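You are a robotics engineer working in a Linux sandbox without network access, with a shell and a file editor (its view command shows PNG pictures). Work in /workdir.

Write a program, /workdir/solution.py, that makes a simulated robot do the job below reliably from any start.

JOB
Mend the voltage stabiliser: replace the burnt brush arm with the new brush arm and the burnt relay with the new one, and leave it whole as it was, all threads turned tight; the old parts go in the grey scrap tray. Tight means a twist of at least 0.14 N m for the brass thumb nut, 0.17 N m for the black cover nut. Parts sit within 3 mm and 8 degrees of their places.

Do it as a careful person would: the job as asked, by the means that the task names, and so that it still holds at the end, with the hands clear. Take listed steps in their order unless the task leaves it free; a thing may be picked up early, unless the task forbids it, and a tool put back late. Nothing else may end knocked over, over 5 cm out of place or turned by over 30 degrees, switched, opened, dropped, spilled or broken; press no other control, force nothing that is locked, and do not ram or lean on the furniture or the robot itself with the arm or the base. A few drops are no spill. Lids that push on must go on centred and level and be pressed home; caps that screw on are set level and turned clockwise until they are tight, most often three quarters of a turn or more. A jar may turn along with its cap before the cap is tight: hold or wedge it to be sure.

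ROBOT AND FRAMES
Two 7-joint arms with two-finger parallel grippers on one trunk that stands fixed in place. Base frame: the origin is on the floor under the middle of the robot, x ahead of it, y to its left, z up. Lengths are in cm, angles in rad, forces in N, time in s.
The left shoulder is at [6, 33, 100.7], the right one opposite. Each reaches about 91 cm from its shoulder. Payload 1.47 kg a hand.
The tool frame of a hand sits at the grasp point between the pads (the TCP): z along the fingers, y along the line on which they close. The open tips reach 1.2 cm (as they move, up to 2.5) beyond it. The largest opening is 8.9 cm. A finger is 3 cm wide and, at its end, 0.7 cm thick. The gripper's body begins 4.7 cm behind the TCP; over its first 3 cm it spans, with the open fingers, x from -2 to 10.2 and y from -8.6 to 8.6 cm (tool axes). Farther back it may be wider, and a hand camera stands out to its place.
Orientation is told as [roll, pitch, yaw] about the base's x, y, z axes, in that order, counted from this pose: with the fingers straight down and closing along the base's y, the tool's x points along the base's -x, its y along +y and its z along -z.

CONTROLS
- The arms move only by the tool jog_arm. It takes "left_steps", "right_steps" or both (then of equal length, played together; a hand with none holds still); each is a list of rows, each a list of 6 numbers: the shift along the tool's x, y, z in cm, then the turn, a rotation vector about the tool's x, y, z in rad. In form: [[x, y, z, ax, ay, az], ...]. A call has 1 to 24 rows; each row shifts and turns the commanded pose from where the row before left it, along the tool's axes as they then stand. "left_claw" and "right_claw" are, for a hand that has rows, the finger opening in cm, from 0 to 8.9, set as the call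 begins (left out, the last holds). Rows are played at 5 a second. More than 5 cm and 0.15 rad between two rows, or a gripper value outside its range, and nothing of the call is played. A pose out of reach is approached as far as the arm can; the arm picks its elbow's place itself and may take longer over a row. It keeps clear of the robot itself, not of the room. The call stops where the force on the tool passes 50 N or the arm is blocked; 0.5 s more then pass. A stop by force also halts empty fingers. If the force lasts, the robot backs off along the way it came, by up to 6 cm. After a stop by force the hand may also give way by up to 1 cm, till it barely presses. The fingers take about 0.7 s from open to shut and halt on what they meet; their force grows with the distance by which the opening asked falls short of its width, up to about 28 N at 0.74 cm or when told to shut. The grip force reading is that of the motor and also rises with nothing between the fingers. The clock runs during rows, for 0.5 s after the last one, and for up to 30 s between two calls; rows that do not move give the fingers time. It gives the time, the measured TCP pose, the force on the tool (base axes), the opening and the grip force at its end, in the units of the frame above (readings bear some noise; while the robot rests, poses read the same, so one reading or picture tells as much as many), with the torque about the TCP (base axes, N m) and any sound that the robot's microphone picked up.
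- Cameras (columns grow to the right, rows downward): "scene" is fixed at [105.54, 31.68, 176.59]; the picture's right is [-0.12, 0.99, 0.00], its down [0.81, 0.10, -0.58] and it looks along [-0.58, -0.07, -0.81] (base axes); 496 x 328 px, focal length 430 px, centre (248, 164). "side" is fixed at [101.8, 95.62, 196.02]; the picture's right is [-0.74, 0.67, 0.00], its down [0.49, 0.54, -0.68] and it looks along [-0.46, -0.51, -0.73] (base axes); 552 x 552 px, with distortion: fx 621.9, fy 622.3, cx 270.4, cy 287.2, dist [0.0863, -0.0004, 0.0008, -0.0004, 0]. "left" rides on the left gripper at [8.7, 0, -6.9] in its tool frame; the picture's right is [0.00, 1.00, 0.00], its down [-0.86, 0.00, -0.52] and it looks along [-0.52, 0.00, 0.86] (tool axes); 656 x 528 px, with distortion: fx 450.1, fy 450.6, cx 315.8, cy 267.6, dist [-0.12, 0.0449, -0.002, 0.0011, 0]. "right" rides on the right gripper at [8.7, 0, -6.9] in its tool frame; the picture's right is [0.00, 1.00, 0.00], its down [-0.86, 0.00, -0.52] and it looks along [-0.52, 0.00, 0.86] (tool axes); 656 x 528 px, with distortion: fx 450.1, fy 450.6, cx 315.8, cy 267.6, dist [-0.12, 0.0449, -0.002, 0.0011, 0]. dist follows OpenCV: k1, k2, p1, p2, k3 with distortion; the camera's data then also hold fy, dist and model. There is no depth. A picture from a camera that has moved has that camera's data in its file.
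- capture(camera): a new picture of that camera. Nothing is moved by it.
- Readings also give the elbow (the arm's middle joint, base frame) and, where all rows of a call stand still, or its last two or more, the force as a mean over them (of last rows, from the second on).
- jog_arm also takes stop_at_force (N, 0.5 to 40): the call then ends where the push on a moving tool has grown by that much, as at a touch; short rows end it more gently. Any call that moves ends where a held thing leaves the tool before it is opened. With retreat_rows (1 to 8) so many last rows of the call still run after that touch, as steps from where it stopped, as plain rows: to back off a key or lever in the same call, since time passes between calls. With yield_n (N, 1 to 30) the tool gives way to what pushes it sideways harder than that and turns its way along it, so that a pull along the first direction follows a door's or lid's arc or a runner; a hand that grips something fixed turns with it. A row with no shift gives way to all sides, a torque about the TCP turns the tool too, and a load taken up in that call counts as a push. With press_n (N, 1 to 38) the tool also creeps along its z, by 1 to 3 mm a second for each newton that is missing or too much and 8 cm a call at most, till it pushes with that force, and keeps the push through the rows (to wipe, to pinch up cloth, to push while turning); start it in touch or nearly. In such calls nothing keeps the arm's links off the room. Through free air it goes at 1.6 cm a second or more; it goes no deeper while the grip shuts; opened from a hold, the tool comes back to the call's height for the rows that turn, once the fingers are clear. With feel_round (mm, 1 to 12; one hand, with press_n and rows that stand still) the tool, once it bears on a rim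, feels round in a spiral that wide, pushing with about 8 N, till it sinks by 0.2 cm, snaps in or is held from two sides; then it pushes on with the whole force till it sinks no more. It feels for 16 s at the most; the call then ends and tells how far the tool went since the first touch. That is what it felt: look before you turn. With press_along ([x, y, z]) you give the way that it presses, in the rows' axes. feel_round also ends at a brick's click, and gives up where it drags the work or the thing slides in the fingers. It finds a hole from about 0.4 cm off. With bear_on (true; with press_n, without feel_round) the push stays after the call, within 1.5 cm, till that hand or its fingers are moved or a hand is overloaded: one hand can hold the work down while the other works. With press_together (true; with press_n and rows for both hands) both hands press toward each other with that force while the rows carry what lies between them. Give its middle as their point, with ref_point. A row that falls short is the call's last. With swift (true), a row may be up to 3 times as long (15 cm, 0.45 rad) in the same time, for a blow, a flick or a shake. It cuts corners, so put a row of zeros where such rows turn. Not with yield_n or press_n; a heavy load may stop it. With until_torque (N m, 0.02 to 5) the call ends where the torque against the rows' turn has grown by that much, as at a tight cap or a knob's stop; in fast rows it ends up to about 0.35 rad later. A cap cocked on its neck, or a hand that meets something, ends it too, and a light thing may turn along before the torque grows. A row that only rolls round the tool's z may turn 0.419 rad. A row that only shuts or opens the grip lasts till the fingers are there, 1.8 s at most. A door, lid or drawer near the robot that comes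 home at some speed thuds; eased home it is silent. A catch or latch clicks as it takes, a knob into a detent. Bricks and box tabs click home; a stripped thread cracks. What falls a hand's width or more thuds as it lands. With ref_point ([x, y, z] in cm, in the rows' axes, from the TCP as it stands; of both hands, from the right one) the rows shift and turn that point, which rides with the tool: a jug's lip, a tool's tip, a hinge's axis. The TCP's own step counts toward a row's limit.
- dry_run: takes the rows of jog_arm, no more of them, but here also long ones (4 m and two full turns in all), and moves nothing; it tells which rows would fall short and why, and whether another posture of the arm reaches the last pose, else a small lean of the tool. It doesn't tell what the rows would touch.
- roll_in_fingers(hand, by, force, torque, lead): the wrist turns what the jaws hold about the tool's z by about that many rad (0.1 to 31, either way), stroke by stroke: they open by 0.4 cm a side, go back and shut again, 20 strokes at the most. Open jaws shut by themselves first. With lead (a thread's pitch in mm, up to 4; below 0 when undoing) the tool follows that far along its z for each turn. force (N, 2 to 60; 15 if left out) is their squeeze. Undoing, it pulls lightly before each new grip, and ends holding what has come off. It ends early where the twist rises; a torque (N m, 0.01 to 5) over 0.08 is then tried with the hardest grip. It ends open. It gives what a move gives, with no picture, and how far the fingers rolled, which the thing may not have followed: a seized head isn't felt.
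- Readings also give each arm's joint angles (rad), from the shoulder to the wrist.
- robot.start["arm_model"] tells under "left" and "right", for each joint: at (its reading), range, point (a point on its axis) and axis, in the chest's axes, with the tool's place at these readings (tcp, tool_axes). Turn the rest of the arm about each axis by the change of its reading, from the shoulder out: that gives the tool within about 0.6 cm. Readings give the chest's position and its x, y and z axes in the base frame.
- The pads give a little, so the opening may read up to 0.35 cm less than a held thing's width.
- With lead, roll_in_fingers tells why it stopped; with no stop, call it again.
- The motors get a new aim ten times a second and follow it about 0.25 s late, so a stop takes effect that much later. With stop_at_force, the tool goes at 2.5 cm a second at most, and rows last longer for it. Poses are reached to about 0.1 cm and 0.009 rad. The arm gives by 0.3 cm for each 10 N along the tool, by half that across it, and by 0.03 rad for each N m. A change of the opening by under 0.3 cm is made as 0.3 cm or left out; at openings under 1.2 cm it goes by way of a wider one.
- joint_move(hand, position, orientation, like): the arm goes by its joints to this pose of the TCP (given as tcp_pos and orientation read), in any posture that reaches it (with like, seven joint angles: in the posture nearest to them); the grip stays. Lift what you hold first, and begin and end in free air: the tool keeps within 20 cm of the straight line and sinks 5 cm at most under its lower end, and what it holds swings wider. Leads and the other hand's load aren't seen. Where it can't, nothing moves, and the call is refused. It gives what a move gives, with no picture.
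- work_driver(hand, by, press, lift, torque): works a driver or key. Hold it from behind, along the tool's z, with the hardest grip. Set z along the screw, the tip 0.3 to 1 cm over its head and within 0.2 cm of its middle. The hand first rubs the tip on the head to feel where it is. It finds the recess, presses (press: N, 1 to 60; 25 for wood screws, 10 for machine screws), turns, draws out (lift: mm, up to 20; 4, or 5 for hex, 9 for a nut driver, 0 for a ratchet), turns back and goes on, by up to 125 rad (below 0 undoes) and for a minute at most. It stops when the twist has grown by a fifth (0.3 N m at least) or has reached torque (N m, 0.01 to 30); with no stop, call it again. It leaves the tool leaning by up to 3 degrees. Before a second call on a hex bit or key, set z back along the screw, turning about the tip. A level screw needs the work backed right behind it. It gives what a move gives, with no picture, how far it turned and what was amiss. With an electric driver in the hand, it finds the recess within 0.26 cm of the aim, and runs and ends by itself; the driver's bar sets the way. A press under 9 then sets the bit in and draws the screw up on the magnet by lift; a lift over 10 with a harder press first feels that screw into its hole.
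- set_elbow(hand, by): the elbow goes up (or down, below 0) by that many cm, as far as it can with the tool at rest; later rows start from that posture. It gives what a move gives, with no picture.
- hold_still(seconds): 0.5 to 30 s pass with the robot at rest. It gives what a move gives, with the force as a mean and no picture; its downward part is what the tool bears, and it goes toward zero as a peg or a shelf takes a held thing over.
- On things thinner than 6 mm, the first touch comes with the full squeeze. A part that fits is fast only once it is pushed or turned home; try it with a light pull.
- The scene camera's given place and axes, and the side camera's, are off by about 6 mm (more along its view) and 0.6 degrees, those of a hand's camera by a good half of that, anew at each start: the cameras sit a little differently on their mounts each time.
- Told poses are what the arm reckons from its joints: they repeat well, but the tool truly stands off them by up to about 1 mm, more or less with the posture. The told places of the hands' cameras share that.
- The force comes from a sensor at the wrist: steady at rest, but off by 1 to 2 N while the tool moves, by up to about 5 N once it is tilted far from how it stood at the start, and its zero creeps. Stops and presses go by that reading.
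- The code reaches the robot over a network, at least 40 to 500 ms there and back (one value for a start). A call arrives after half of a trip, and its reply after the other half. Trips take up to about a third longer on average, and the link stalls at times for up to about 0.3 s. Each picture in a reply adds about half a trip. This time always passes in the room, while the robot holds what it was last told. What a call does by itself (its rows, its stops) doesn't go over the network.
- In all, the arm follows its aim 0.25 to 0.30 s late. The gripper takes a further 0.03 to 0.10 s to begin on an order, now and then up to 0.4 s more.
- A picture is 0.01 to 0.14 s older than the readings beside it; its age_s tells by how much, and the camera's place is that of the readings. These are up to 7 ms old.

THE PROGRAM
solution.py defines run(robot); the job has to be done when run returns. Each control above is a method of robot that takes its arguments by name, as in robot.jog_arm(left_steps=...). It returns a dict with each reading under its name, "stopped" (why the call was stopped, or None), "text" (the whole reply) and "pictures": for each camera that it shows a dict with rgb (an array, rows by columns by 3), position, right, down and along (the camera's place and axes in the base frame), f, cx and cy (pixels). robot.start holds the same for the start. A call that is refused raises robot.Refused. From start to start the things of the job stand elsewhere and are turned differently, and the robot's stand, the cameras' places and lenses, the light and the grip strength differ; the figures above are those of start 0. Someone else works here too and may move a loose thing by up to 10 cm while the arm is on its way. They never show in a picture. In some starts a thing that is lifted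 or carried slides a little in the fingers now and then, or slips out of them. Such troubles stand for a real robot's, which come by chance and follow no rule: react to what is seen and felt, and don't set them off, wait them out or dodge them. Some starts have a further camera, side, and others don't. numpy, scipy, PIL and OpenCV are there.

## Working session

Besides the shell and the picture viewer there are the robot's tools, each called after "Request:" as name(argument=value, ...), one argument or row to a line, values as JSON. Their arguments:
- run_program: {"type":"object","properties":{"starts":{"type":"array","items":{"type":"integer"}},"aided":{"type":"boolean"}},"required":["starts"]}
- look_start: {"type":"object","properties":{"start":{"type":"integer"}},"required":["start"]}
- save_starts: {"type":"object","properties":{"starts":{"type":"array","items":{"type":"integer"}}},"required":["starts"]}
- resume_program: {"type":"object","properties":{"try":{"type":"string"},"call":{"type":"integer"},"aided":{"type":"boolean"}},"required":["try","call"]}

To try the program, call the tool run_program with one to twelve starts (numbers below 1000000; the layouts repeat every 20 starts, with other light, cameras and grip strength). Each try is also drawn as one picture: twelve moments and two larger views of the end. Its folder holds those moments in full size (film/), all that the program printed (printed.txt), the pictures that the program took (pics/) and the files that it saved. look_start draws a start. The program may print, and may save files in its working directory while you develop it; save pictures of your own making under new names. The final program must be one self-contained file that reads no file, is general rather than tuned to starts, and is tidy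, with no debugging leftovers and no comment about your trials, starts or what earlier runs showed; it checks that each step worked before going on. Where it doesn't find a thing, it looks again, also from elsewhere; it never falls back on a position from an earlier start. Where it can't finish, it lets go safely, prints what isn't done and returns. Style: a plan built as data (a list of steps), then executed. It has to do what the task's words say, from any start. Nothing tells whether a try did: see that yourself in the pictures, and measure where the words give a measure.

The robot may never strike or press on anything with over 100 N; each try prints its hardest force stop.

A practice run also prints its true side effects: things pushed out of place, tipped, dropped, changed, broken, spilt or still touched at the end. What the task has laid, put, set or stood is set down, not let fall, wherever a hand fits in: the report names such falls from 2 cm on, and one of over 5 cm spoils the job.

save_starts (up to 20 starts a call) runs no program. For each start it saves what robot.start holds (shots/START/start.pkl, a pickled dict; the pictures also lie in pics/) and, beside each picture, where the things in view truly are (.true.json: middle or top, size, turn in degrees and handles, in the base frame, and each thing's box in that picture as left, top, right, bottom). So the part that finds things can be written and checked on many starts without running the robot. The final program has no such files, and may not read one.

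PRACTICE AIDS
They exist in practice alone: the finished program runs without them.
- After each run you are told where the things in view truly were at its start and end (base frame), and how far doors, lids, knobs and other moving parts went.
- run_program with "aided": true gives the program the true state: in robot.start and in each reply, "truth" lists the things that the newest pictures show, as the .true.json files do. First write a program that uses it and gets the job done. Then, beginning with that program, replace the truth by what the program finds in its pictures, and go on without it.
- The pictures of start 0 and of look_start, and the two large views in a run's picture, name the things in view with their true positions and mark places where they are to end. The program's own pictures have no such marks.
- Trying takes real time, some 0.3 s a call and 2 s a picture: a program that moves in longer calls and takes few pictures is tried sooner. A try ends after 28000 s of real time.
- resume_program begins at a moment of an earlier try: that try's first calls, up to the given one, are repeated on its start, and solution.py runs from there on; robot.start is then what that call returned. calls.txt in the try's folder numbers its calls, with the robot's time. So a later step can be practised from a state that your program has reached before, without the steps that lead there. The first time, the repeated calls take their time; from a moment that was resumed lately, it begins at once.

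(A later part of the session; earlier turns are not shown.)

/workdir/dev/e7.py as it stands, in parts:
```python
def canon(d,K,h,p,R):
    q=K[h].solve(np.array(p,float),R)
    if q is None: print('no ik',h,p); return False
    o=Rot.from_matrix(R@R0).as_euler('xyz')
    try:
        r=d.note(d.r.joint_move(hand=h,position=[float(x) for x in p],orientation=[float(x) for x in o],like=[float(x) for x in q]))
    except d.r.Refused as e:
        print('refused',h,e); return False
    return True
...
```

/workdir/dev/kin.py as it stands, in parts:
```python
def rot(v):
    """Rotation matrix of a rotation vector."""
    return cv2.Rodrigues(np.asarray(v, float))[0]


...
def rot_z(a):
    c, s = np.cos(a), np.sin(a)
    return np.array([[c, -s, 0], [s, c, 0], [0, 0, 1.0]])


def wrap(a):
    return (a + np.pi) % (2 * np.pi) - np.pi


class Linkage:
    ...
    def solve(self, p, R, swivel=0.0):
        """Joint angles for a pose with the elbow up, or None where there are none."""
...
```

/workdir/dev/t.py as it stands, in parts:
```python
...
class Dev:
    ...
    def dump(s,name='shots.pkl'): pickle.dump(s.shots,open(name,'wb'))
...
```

View /workdir/pics/m.png

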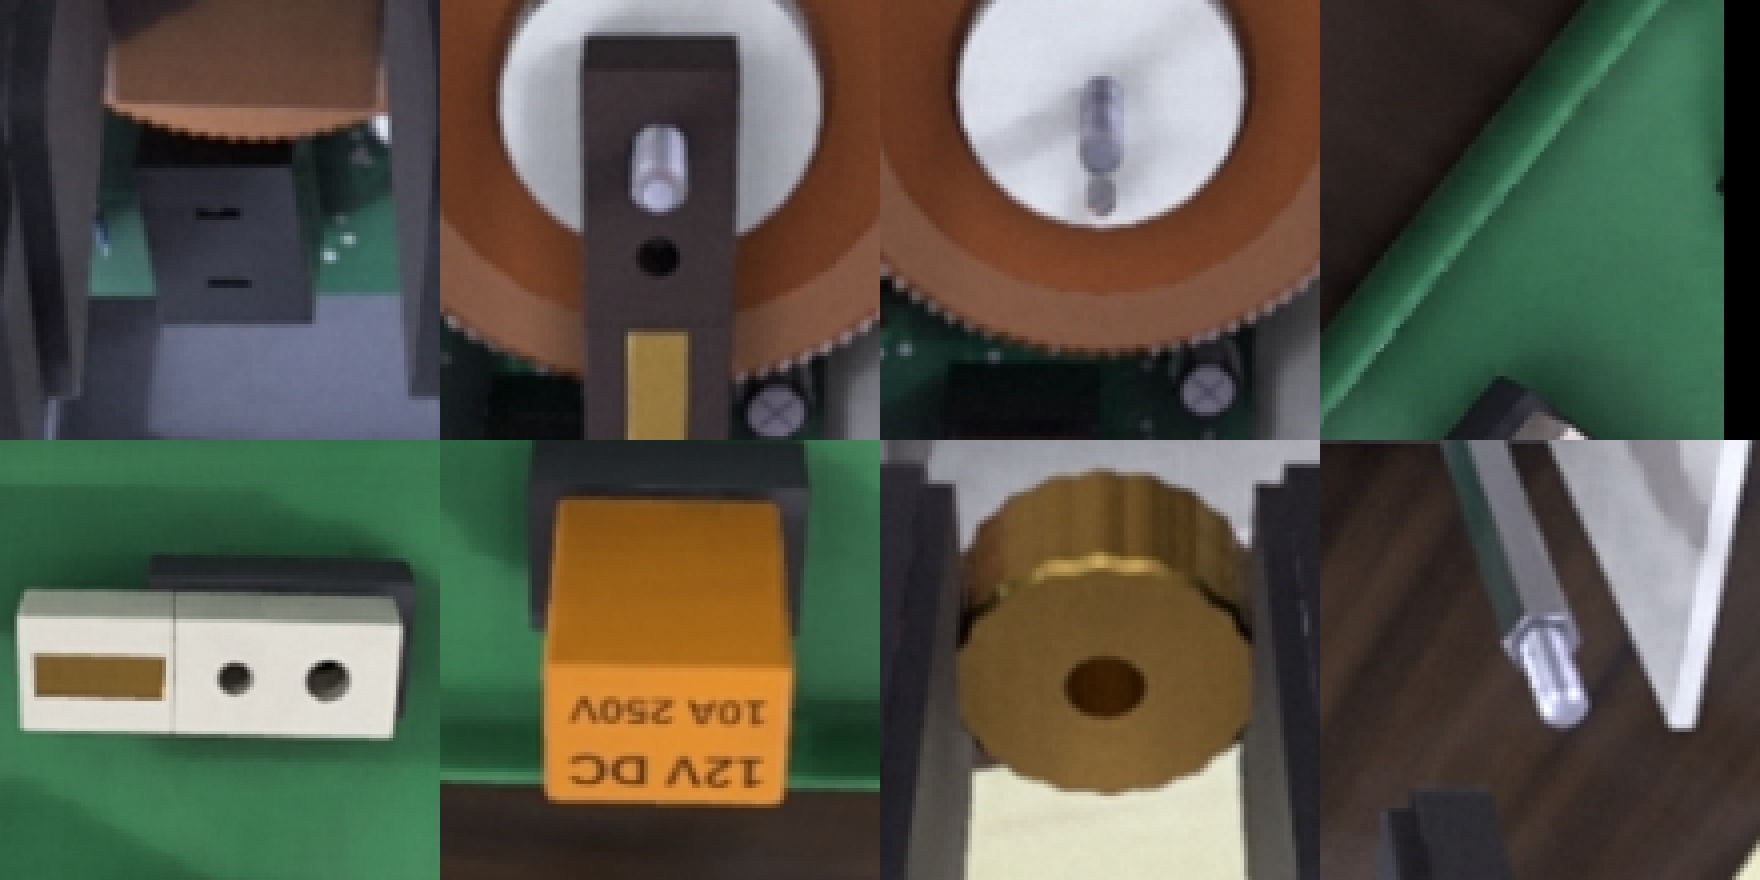

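```bash
cd /workdir/dev && cat > vis.py <<'EOF'
class Pose:
    """A rigid frame in the base frame: its origin p and its axes R."""

    def __init__(self, p, R=None):
        self.p = np.array(p, float)
        self.R = np.eye(3) if R is None else np.array(R, float)

    def __matmul__(self, other):
        if isinstance(other, Pose):
            return Pose(self @ other.p, self.R @ other.R)
        return np.asarray(other, float) @ self.R.T + self.p

    def inverse(self):
        return Pose(-self.R.T @ self.p, self.R.T)

    def shifted(self, by):
        return Pose(self.p + by, self.R)

    def raised(self, by):
        return self.shifted([0, 0, by])

    def at_height(self, z):
        return self.raised(z - self.p[2])

    def nudged(self, step):
        """The frame after a small shift and turn along its own axes."""
        return Pose(self @ step[:3], self.R @ rot(step[3:]))

    @property
    def yaw(self):
        return np.arctan2(self.R[1, 0], self.R[0, 0])

    @property
    def tilt(self):
        return np.arccos(np.clip(self.R[2, 2], -1, 1))


def upright(x, y, z, yaw=0.0):
    return Pose([x, y, z], rot_z(yaw))


def ramp(value, low, high):
    return np.clip((value - low) / (high - low), 0, 1)


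def cue_picture(name, rgb):
    """How much each pixel looks like a material, from 0 to 1."""
    r, g, b = cv2.split(rgb)
    total = r + g + b + 40
    warm, yellow = (r - g) / total, (g - b) / total
    if name == "red":
        return ramp(warm - 1.5 * np.maximum(yellow, 0), 0.06, 0.28)
    if name == "green":
        return ramp(np.minimum(-warm, yellow + 0.06), 0.02, 0.13)
    if name == "yellow":
        return ramp(np.minimum(yellow, 2 * warm + 0.12), 0.07, 0.2)
    if name == "brown":
        return ramp(warm + yellow, 0.08, 0.26)
    if name == "cool":
        return ramp((b - r) / total, -0.14, 0.1) * ramp(-warm, 0.14, 0.06)
    if name == "white":
        return ramp(np.log(np.minimum(np.minimum(r, g), b) + 8), 3.9, 5.3)
    raise KeyError(name)


class View:
    """One picture with its camera; `mount` is the camera's shared mounting correction."""

    def __init__(self, picture, mount=None, tool=None, opening=None):
        self.rgb = np.asarray(picture["rgb"], np.float32)
        axes = np.array([picture[k] for k in ("right", "down", "along")], float).T
        u, _, vt = np.linalg.svd(axes)
        self.told = Pose(picture["position"], u @ vt)
        self.focal = np.array([picture["f"], picture.get("fy", picture["f"])])
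        self.centre = np.array([picture["cx"], picture["cy"]])
        self.dist = np.array(picture.get("dist", np.zeros(5)), float)
        self.mount = np.zeros(6) if mount is None else mount
        self.tool = tool
        self.cues = {}
        self.clear = np.zeros(self.rgb.shape[:2], np.uint8)
        self.clear[3:-3, 3:-3] = 1
        if tool is not None:
            for side in (-1, 1):
                for corners in finger_blocks(opening, side):
                    self.hide(tool @ corners)

    @property
    def camera(self):
        return self.told.nudged(self.mount)

    def hide(self, corners):
        """Leaves out the part of the picture that a convex body covers."""
        pixels = np.clip(self.project(corners), -2000, 2000).astype(np.int32)
        cv2.fillConvexPoly(self.clear, cv2.convexHull(pixels), 0)

    def project(self, points, camera=None):
        camera = camera or self.camera
        local = (points - camera.p) @ camera.R
        depth = np.maximum(local[..., 2], 0.5)
        x, y = np.clip(local[..., 0] / depth, -1.3, 1.3), np.clip(local[..., 1] / depth, -1.3, 1.3)
        k1, k2, p1, p2, k3 = self.dist
        r2 = x * x + y * y
        gain = 1 + r2 * (k1 + r2 * (k2 + r2 * k3))
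        bent = [x * gain + 2 * p1 * x * y + p2 * (r2 + 2 * x * x),
                y * gain + 2 * p2 * x * y + p1 * (r2 + 2 * y * y)]
        return np.stack(bent, -1) * self.focal + self.centre

    def on_level(self, pixels, z):
        """Where the rays of some pixels meet a level plane."""
        flat = ((np.asarray(pixels, float) - self.centre) / self.focal).reshape(-1, 1, 2)
        flat = cv2.undistortPoints(flat, np.eye(3), self.dist).reshape(-1, 2)
        camera = self.camera
        rays = np.c_[flat, np.ones(len(flat))] @ camera.R.T
        return camera.p + rays * ((z - camera.p[2]) / np.minimum(rays[:, 2], -1e-3))[:, None]

    def cue(self, name):
        if name not in self.cues:
            self.cues[name] = cue_picture(name, cv2.GaussianBlur(self.rgb, (0, 0), 0.8))
        return self.cues[name]

    def sample(self, picture, pixels):
        grid = pixels.reshape(-1, 2).astype(np.float32)
        grid = np.pad(grid, ((0, -len(grid) % 1024), (0, 0))).reshape(-1, 1024, 2)
        values = cv2.remap(picture, grid, None, cv2.INTER_LINEAR, borderMode=cv2.BORDER_REPLICATE)
        values = values.reshape(-1, *picture.shape[2:])[:pixels.size // 2]
        return values.reshape(pixels.shape[:-1] + picture.shape[2:])

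    def sees(self, pixels):
        return self.sample(self.clear, pixels) > 0


def block(x, y, z):
    """The eight corners of a box that is given by its three ranges."""
    return np.array([[a, b, c] for a in x for b in y for c in z], float)


def tip_reach(opening):
    """How far the finger tips stand beyond the TCP."""
    return float(np.interp(opening, [0, 1.3, 2.3, 3.5, 5, 7, 8.9], [2.5, 2.55, 2.56, 2.5, 2.33, 1.9, 1.25]))


def finger_blocks(opening, side):
    """Convex bodies, in tool axes, that enclose one finger and its link."""
    tip, inner = tip_reach(opening), opening / 2
    pad = block((-1.6, 1.6), side * (inner + np.array([-0.05, 0.8])), (tip + 0.1, tip - 4.2))
    back = block((-1.6, 1.6), side * (inner + np.array([0.3, 1.5])), (tip - 1.2, tip - 4.2))
    joint = block((-1.9, 1.9), side * (inner + np.array([0.3, 2.3])), (tip - 3.3, tip - 4.2))
    link = block((-1.9, 1.9), side * (inner + np.array([0.3, 4.6])), (-4.7,))
    return pad, back, np.r_[joint, link]


class Outline:
    """Sample points on a thing's edges, each with its tangent and the side that is outside.

    `cue` names the material that lies inside the edge ("-name": outside it; "": any
    contrast). An edge with `facing` counts only while that direction faces the camera.
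    """

    def __init__(self, *pieces):
        self.points, self.tangents, self.outward, self.facing, self.cue = (
            np.concatenate(column) for column in zip(*pieces))


def edge(a, b, outward, cue="", facing=(0, 0, 0), gap=0.25):
    a, b = np.array(a, float), np.array(b, float)
    length = np.linalg.norm(b - a)
    count = max(3, int(length / gap))
    margin = min(0.12, 0.2 * length) / length
    points = a + np.linspace(margin, 1 - margin, count)[:, None] * (b - a)
    repeat = lambda v: np.tile(np.array(v, float), (count, 1))
    return points, repeat((b - a) / length), repeat(outward), repeat(facing), np.array([cue] * count, object)


def rectangle(x, y, z, cue="", gap=0.25, corner=0.0):
    (x0, x1), (y0, y1) = x, y
    return [edge((x0 + corner, y0, z), (x1 - corner, y0, z), (0, -1, 0), cue, gap=gap),
            edge((x0 + corner, y1, z), (x1 - corner, y1, z), (0, 1, 0), cue, gap=gap),
            edge((x0, y0 + corner, z), (x0, y1 - corner, z), (-1, 0, 0), cue, gap=gap),
            edge((x1, y0 + corner, z), (x1, y1 - corner, z), (1, 0, 0), cue, gap=gap)]


def circle(x, y, z, radius, cue="", count=32, facing=0.0):
    """A level circle; with `facing` 1 only its near half counts, with -1 its far half."""
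    a = np.arange(count) * 2 * np.pi / count
    outward = np.c_[np.cos(a), np.sin(a), 0 * a]
    return ([x, y, z] + radius * outward, np.c_[-np.sin(a), np.cos(a), 0 * a], outward,
            facing * outward, np.array([cue] * count, object))


def facing_camera(view, outline, pose):
    towards = pose.inverse() @ view.camera.p - outline.points
    return np.sum(towards * outline.facing, 1) >= 0


def trace(view, outline, pose, reach):
    """Looks across each visible edge sample for the edge in the picture.

    Gives the samples' indices, the pixels found, the normals and the edges' strengths.
    """
    pixels = view.project(pose @ outline.points)
    index = np.flatnonzero(facing_camera(view, outline, pose) & view.sees(pixels))
    if not len(index):
        return index, np.zeros((0, 2)), np.zeros((0, 2)), np.zeros(0)
    points, pixels, cues = outline.points[index], pixels[index], outline.cue[index]
    along = view.project(pose @ (points + 0.05 * outline.tangents[index])) - pixels
    along /= np.linalg.norm(along, axis=1)[:, None] + 1e-9
    normals = along[:, ::-1] * [1, -1]
    outside = view.project(pose @ (points + 0.05 * outline.outward[index])) - pixels
    normals *= np.where(np.sum(normals * outside, 1) < 0, -1, 1)[:, None]
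    offsets = np.arange(-reach - 2, reach + 2.01, 0.5)
    grid = pixels[:, None] + offsets[:, None] * normals[:, None]
    colours = sum(view.sample(view.rgb, grid + k * along[:, None]) for k in (-1.3, 0, 1.3)) / 3
    colours = gaussian_filter1d(colours, 1.2, axis=1)
    slope = np.linalg.norm(colours[:, 2:] - colours[:, :-2], axis=2)
    strength = slope / (np.linalg.norm(colours[:, 1:-1], axis=2) + 60)
    merit = np.minimum(strength, 0.1) + 0.1 * strength
    for cue in set(cues) - {""}:
        rows = np.flatnonzero(cues == cue)
        values = view.sample(view.cue(cue.lstrip("-")), grid[rows]) * (-1 if cue[0] == "-" else 1)
        values = np.pad(values, ((0, 0), (3, 3)), mode="edge")
        merit[rows] *= 0.25 + 1.5 * np.clip(values[:, :-8] - values[:, 8:], -0.16, 0.5)
    peak = np.zeros_like(slope, bool)
    peak[:, 1:-1] = (slope[:, 1:-1] > slope[:, :-2]) & (slope[:, 1:-1] >= slope[:, 2:])
    inner = offsets[1:-1]
    merit *= peak * (np.abs(inner) <= reach) * view.sees(grid[:, 1:-1]) / (1 + (inner / reach) ** 2)
    best = np.clip(merit.argmax(1), 1, len(inner) - 2)
    rows = np.arange(len(index))
    before, top, after = (slope[rows, best + k] for k in (-1, 0, 1))
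    shift = inner[best] + 0.25 * np.clip((before - after) / np.minimum(before - 2 * top + after, -1e-6), -1, 1)
    weight = ramp(strength[rows, best], 0.008, 0.04) * (merit[rows, best] > 0)
    return index, pixels + shift[:, None] * normals, normals, weight


def fit(views, outline, pose, free=(0, 1, 5), reaches=(8, 5, 3, 2), calibrate=False, carried=None):
    """Moves an outline onto the edges in the views.

    `free` lists the shifts (0 to 2) and turns (3 to 5) that may change, along the thing's axes or
    those of `carried`. With `calibrate` the views' camera mount is corrected along with it.
    Gives the pose and the share of the visible edge samples that then lie on an edge.
    """
    free = list(free)
    axes = np.eye(3) if carried is None else pose.R.T @ carried
    count = len(free) + 6 * calibrate
    scale = np.where(np.r_[free, np.arange(6 * calibrate)] < 3, 1.0, 0.05)

    def moved(x):
        step = np.zeros(6)
        step[free] = x[:len(free)]
        return pose.nudged(np.r_[axes @ step[:3], axes @ step[3:]])

    def misses(x):
        thing = moved(x)
        return np.concatenate([
            np.sum(normals * (view.project(thing @ outline.points[index], view.told.nudged(
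                view.mount + (x[-6:] if calibrate else 0))) - found), 1)
            for view, (index, found, normals, _) in zip(views, traces)])

    for reach in reaches:
        traces = [trace(view, outline, pose, reach) for view in views]
        strength = np.concatenate([t[3] for t in traces])
        if strength.sum() < 6:
            return pose, 0.0
        base = misses(np.zeros(count))
        J = np.array([(misses(step) - base) / 1e-3 for step in np.diag(scale) * 1e-3]).T
        x = np.zeros(count)
        for spread in np.geomspace(reach, max(0.4, reach / 6), 6):
            weight = strength / (1 + ((base + J @ x) / spread) ** 2) ** 2
            x = -np.linalg.solve(J.T @ (J * weight[:, None]) + 2.0 * np.eye(count), J.T @ (weight * base))
        pose = moved(x * scale)
        if calibrate:
            views[0].mount += (x * scale)[-6:]
    return pose, float(np.mean(np.minimum(2 * strength, 1) * (np.abs(base + J @ x) < 1.2)))


def search(view, outline, seed, span, step, yaws, keep=3):
    """The likeliest upright poses near a seed, from the materials on both sides of the edges."""
    shifts = np.arange(-span, span + step / 2, step)
    shifts = np.array([[x, y, 0] for x in shifts for y in shifts])
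    cued = np.flatnonzero(outline.cue != "")
    cued = cued[np.linspace(0, len(cued) - 1, min(len(cued), 70)).astype(int)]
    points, outward, cues = outline.points[cued], outline.outward[cued], outline.cue[cued]
    camera, found = view.camera, []
    for yaw in yaws:
        pose = Pose(seed.p, rot_z(yaw) @ seed.R)
        sides = view.project((pose @ np.array([points - 0.7 * step * outward, points + 0.7 * step * outward]))
                             + shifts[:, None, None], camera)
        seen = view.sees(sides).all(1) & facing_camera(view, outline, pose)[cued]
        score = np.zeros(len(shifts))
        for cue in set(cues):
            rows = cues == cue
            values = view.sample(view.cue(cue.lstrip("-")), sides[:, :, rows])
            score += ((values[:, 0] - values[:, 1]) * seen[:, rows]).sum(1) * (-1 if cue[0] == "-" else 1)
        score /= np.maximum(seen.sum(1), 0.6 * len(cued))
        found += [(score[k], pose.shifted(shifts[k])) for k in np.argsort(-score)[:keep]]
    chosen = []
    for score, pose in sorted(found, key=lambda f: -f[0]):
        if all(np.linalg.norm(pose.p - c.p) > 2.5 * step or abs(wrap(pose.yaw - c.yaw)) > 0.4 for _, c in chosen):
            chosen.append((score, pose))
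        if len(chosen) == keep:
            break
    return chosen
EOF
cat > hdr.py <<'EOF'
import cv2
import numpy as np
from scipy.ndimage import gaussian_filter1d
from scipy.spatial.transform import Rotation
EOF
cat > off.py <<'EOF'
import pickle,time,glob,sys
for f in ('hdr.py','kin.py','vis.py'): exec(open('/workdir/dev/'+f).read())
from PIL import Image,ImageDraw
np.set_printoptions(precision=3,suppress=True,linewidth=160)
R0=np.diag([-1.,1,-1])
def load(run): return pickle.load(open(f'/workdir/runs/{run}/shots.pkl','rb'))
def mkview(s,mount=None):
    h=s['cam']; st=s['state']
    if h not in('left','right'): return View(s['pic'])
    tool=Pose(st[h+'_tcp_pos'],Rotation.from_euler('xyz',st[h+'_orientation']).as_matrix()@R0)
    return View(s['pic'],mount,tool,st[h+'_width'])
def tru(shots,name):
    for s in shots:
        for t in s['truth'] or []:
            if t['name']==name: return t
def draw(view,items,scale=1,crop=None,found=False):
    im=np.clip(view.rgb,0,255).astype(np.uint8).copy()
    im[view.clear==0]=im[view.clear==0]//2+np.array([0,0,60],np.uint8)
    x0,y0=0,0
    if crop is not None:
        if np.isscalar(crop):
            o,p=items[0]; c=view.project(p@o.points.mean(0)); x0,y0=int(np.clip(c[0]-crop/2,0,im.shape[1]-crop)),int(np.clip(c[1]-crop/2,0,im.shape[0]-crop)); crop=(x0,y0,x0+crop,y0+crop)
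        x0,y0=crop[:2]; im=im[crop[1]:crop[3],crop[0]:crop[2]]
    im=cv2.resize(im,None,fx=scale,fy=scale,interpolation=cv2.INTER_CUBIC if scale>=1 else cv2.INTER_AREA)
    for o,p in items:
        px=view.project(p@o.points)[facing_camera(view,o,p)]
        for x,y in (px-[x0,y0]+0.5)*scale-0.5: cv2.circle(im,(int(round(x)),int(round(y))),1 if scale>1.5 else 0,(0,255,255),-1)
    return im
def sheet(ims,cols,name='/workdir/pics/m.png',labels=None):
    h=max(i.shape[0] for i in ims);w=max(i.shape[1] for i in ims)
    W=Image.new('RGB',(w*cols,h*((len(ims)+cols-1)//cols)))
    for k,i in enumerate(ims):
        im=Image.fromarray(i)
        if labels: ImageDraw.Draw(im).text((3,3),str(labels[k]),fill=(255,255,0))
        W.paste(im,(k%cols*w,k//cols*h))
    W.save(name)
def fitgeom(views,make,g,pose,free=(0,1,5),reaches=(6,4,3,2,2),calibrate=False,fixed=()):
    """fits the dimensions g (dict) of make(**g) too"""
    from scipy.optimize import least_squares
    keys=[k for k in g if k not in fixed]; free=list(free); g=dict(g)
    for reach in reaches:
        o=make(**g); tr=[trace(v,o,pose,reach) for v in views]; n=len(o.points)
        def un(x):
            gg={**g,**{k:g[k]+d for k,d in zip(keys,x)}}
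            st=np.zeros(6); st[free]=x[len(keys):len(keys)+len(free)]
            return gg,pose.nudged(st)
        def res(x):
            gg,p=un(x); pts=make(**gg).points
            if len(pts)!=n: pts=o.points
            return np.concatenate([w*np.sum(nn*(v.project(p@pts[i],v.told.nudged(v.mount+(x[-6:] if calibrate else 0)))-f),1) for v,(i,f,nn,w) in zip(views,tr)]+[x*0.5])
        r=least_squares(res,np.zeros(len(keys)+len(free)+6*calibrate),loss='cauchy',f_scale=max(.4,reach/6),diff_step=None)
        g,pose=un(r.x)
        if calibrate: views[0].mount+=r.x[-6:]
    return {k:round(float(v),3) for k,v in g.items()},pose,np.median(np.abs(r.fun))
EOF
cat > g1.py <<'EOF'
from off import *
def cover(L,W,nu,nv,nz,nr,hr):
    return Outline(*rectangle((-L,L),(-W,W),9.0,'red',gap=0.29),*[circle(s*nu,s*nv,nz,nr,'-red',facing=-1) for s in(1,-1)],*[circle(s*nu,s*nv,nz,hr,'',16) for s in(1,-1)])
M={}
for s in (0,4,21,42,68,97):
    A=load(f'007_start{s}'); t=tru(A,'voltage stabiliser'); m=np.zeros(6)
    V=[mkview(a,m) for a in A if a['tag']=='cal']
    g=dict(L=8.55,W=6.1,nu=7.0,nv=4.0,nz=10.6,nr=1.15,hr=0.27)
    p=upright(*t['centre'][:2],76,np.radians(t['yaw'])); t0=time.time()
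    p,q=fit(V,cover(**g),p,reaches=(20,12,8,5,3,2),calibrate=True)
    print(s,p.p-t['centre'],np.degrees(p.yaw)-t['yaw'],q,m,time.time()-t0)
    print('   single',[ (fit([v],cover(**g),p,reaches=(3,2))[0].p-p.p)[:2] for v in V])
    g,p,e=fitgeom(V,cover,g,p,calibrate=True); print('   ',g,e,m)
    M[s]=m
    if s==68: sheet([draw(v,[(cover(**g),p)]) for v in V],3)
pickle.dump(M,open('mounts.pkl','wb'))
EOF
python3 g1.py
```

```text
0 [ 0.017 -0.17  -5.1  ] 2.84161961646754 0.9233447909355164 [-0.383  0.164 -0.495 -0.011  0.032 -0.047] 0.10590338706970215
   single [array([-0.005,  0.009]), array([ 0.005, -0.005]), array([0.001, 0.002]), array([ 0.003, -0.   ]), array([-0.011,  0.009]), array([-0.004, -0.001])]
    {'L': 8.553, 'W': 6.103, 'nu': 6.997, 'nv': 3.994, 'nz': 10.593, 'nr': 1.17, 'hr': 0.263} 0.17860066148666784 [-0.632  0.171 -0.491 -0.012  0.047 -0.072]
4 [ 0.006 -0.08  -5.1  ] 5.660076469875122 0.9180321097373962 [-0.946 -0.087  0.781  0.     0.042 -0.078] 0.10781717300415039
   single [array([-0.01 ,  0.012]), array([ 0.001, -0.005]), array([0.007, 0.003]), array([0.013, 0.003]), array([-0.008,  0.002]), array([ 0.001, -0.028])]
    {'L': 8.573, 'W': 6.116, 'nu': 7.009, 'nv': 4.002, 'nz': 10.598, 'nr': 1.171, 'hr': 0.263} 0.20684450378518485 [-1.518 -0.036  0.778 -0.001  0.077 -0.134]
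21 [-0.013 -0.161 -5.1  ] 5.4656721685229 0.9051018357276917 [-0.617 -0.145 -0.017 -0.004  0.054 -0.088] 0.09749054908752441
   single [array([-0.014,  0.01 ]), array([-0.007, -0.004]), array([ 0.009, -0.01 ]), array([0.01 , 0.007]), array([0.021, 0.024]), array([ 0.002, -0.009])]
    {'L': 8.502, 'W': 6.069, 'nu': 6.958, 'nv': 3.979, 'nz': 10.601, 'nr': 1.182, 'hr': 0.272} 0.196057988792383 [-1.249 -0.099  0.106 -0.005  0.092 -0.15 ]
42 [ 0.206  0.037 -5.1  ] -16.893284394633575 0.8976811170578003 [ 2.429  0.346  0.17  -0.009 -0.162  0.258] 0.09959816932678223
   single [array([-0.015,  0.001]), array([ 0.005, -0.005]), array([0.006, 0.009]), array([0.032, 0.041]), array([-0.009, -0.01 ]), array([ 0.01 , -0.008])]
    {'L': 8.574, 'W': 6.116, 'nu': 7.011, 'nv': 4.005, 'nz': 10.585, 'nr': 1.187, 'hr': 0.272} 0.23453463651311596 [ 3.492  0.691  0.323 -0.008 -0.23   0.369]
68 [ 0.043  0.016 -5.1  ] -0.646838855452927 0.9156922101974487 [ 0.329  0.381 -0.097  0.001 -0.008  0.008] 0.09902715682983398
   single [array([-0.005,  0.002]), array([-0.007, -0.013]), array([0.012, 0.003]), array([-0.011,  0.008]), array([ 0.003, -0.001]), array([0.007, 0.001])]
    {'L': 8.557, 'W': 6.103, 'nu': 6.999, 'nv': 3.996, 'nz': 10.608, 'nr': 1.187, 'hr': 0.271} 0.2010422943041191 [ 0.313  0.388 -0.11   0.001 -0.007  0.007]
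97 [ 0.014 -0.06  -5.1  ] -2.0665460822785917 0.8942094445228577 [-0.124 -0.04  -0.23   0.004 -0.024  0.033] 0.10141658782958984
   single [array([ 0.006, -0.012]), array([0.004, 0.004]), array([ 0.025, -0.028]), array([0.019, 0.017]), array([-0.03, -0.01]), array([-0.004,  0.   ])]
    {'L': 8.555, 'W': 6.1, 'nu': 6.988, 'nv': 3.989, 'nz': 10.62, 'nr': 1.187, 'hr': 0.268} 0.19602498241825905 [-0.264 -0.043 -0.234  0.004 -0.016  0.02 ]
```

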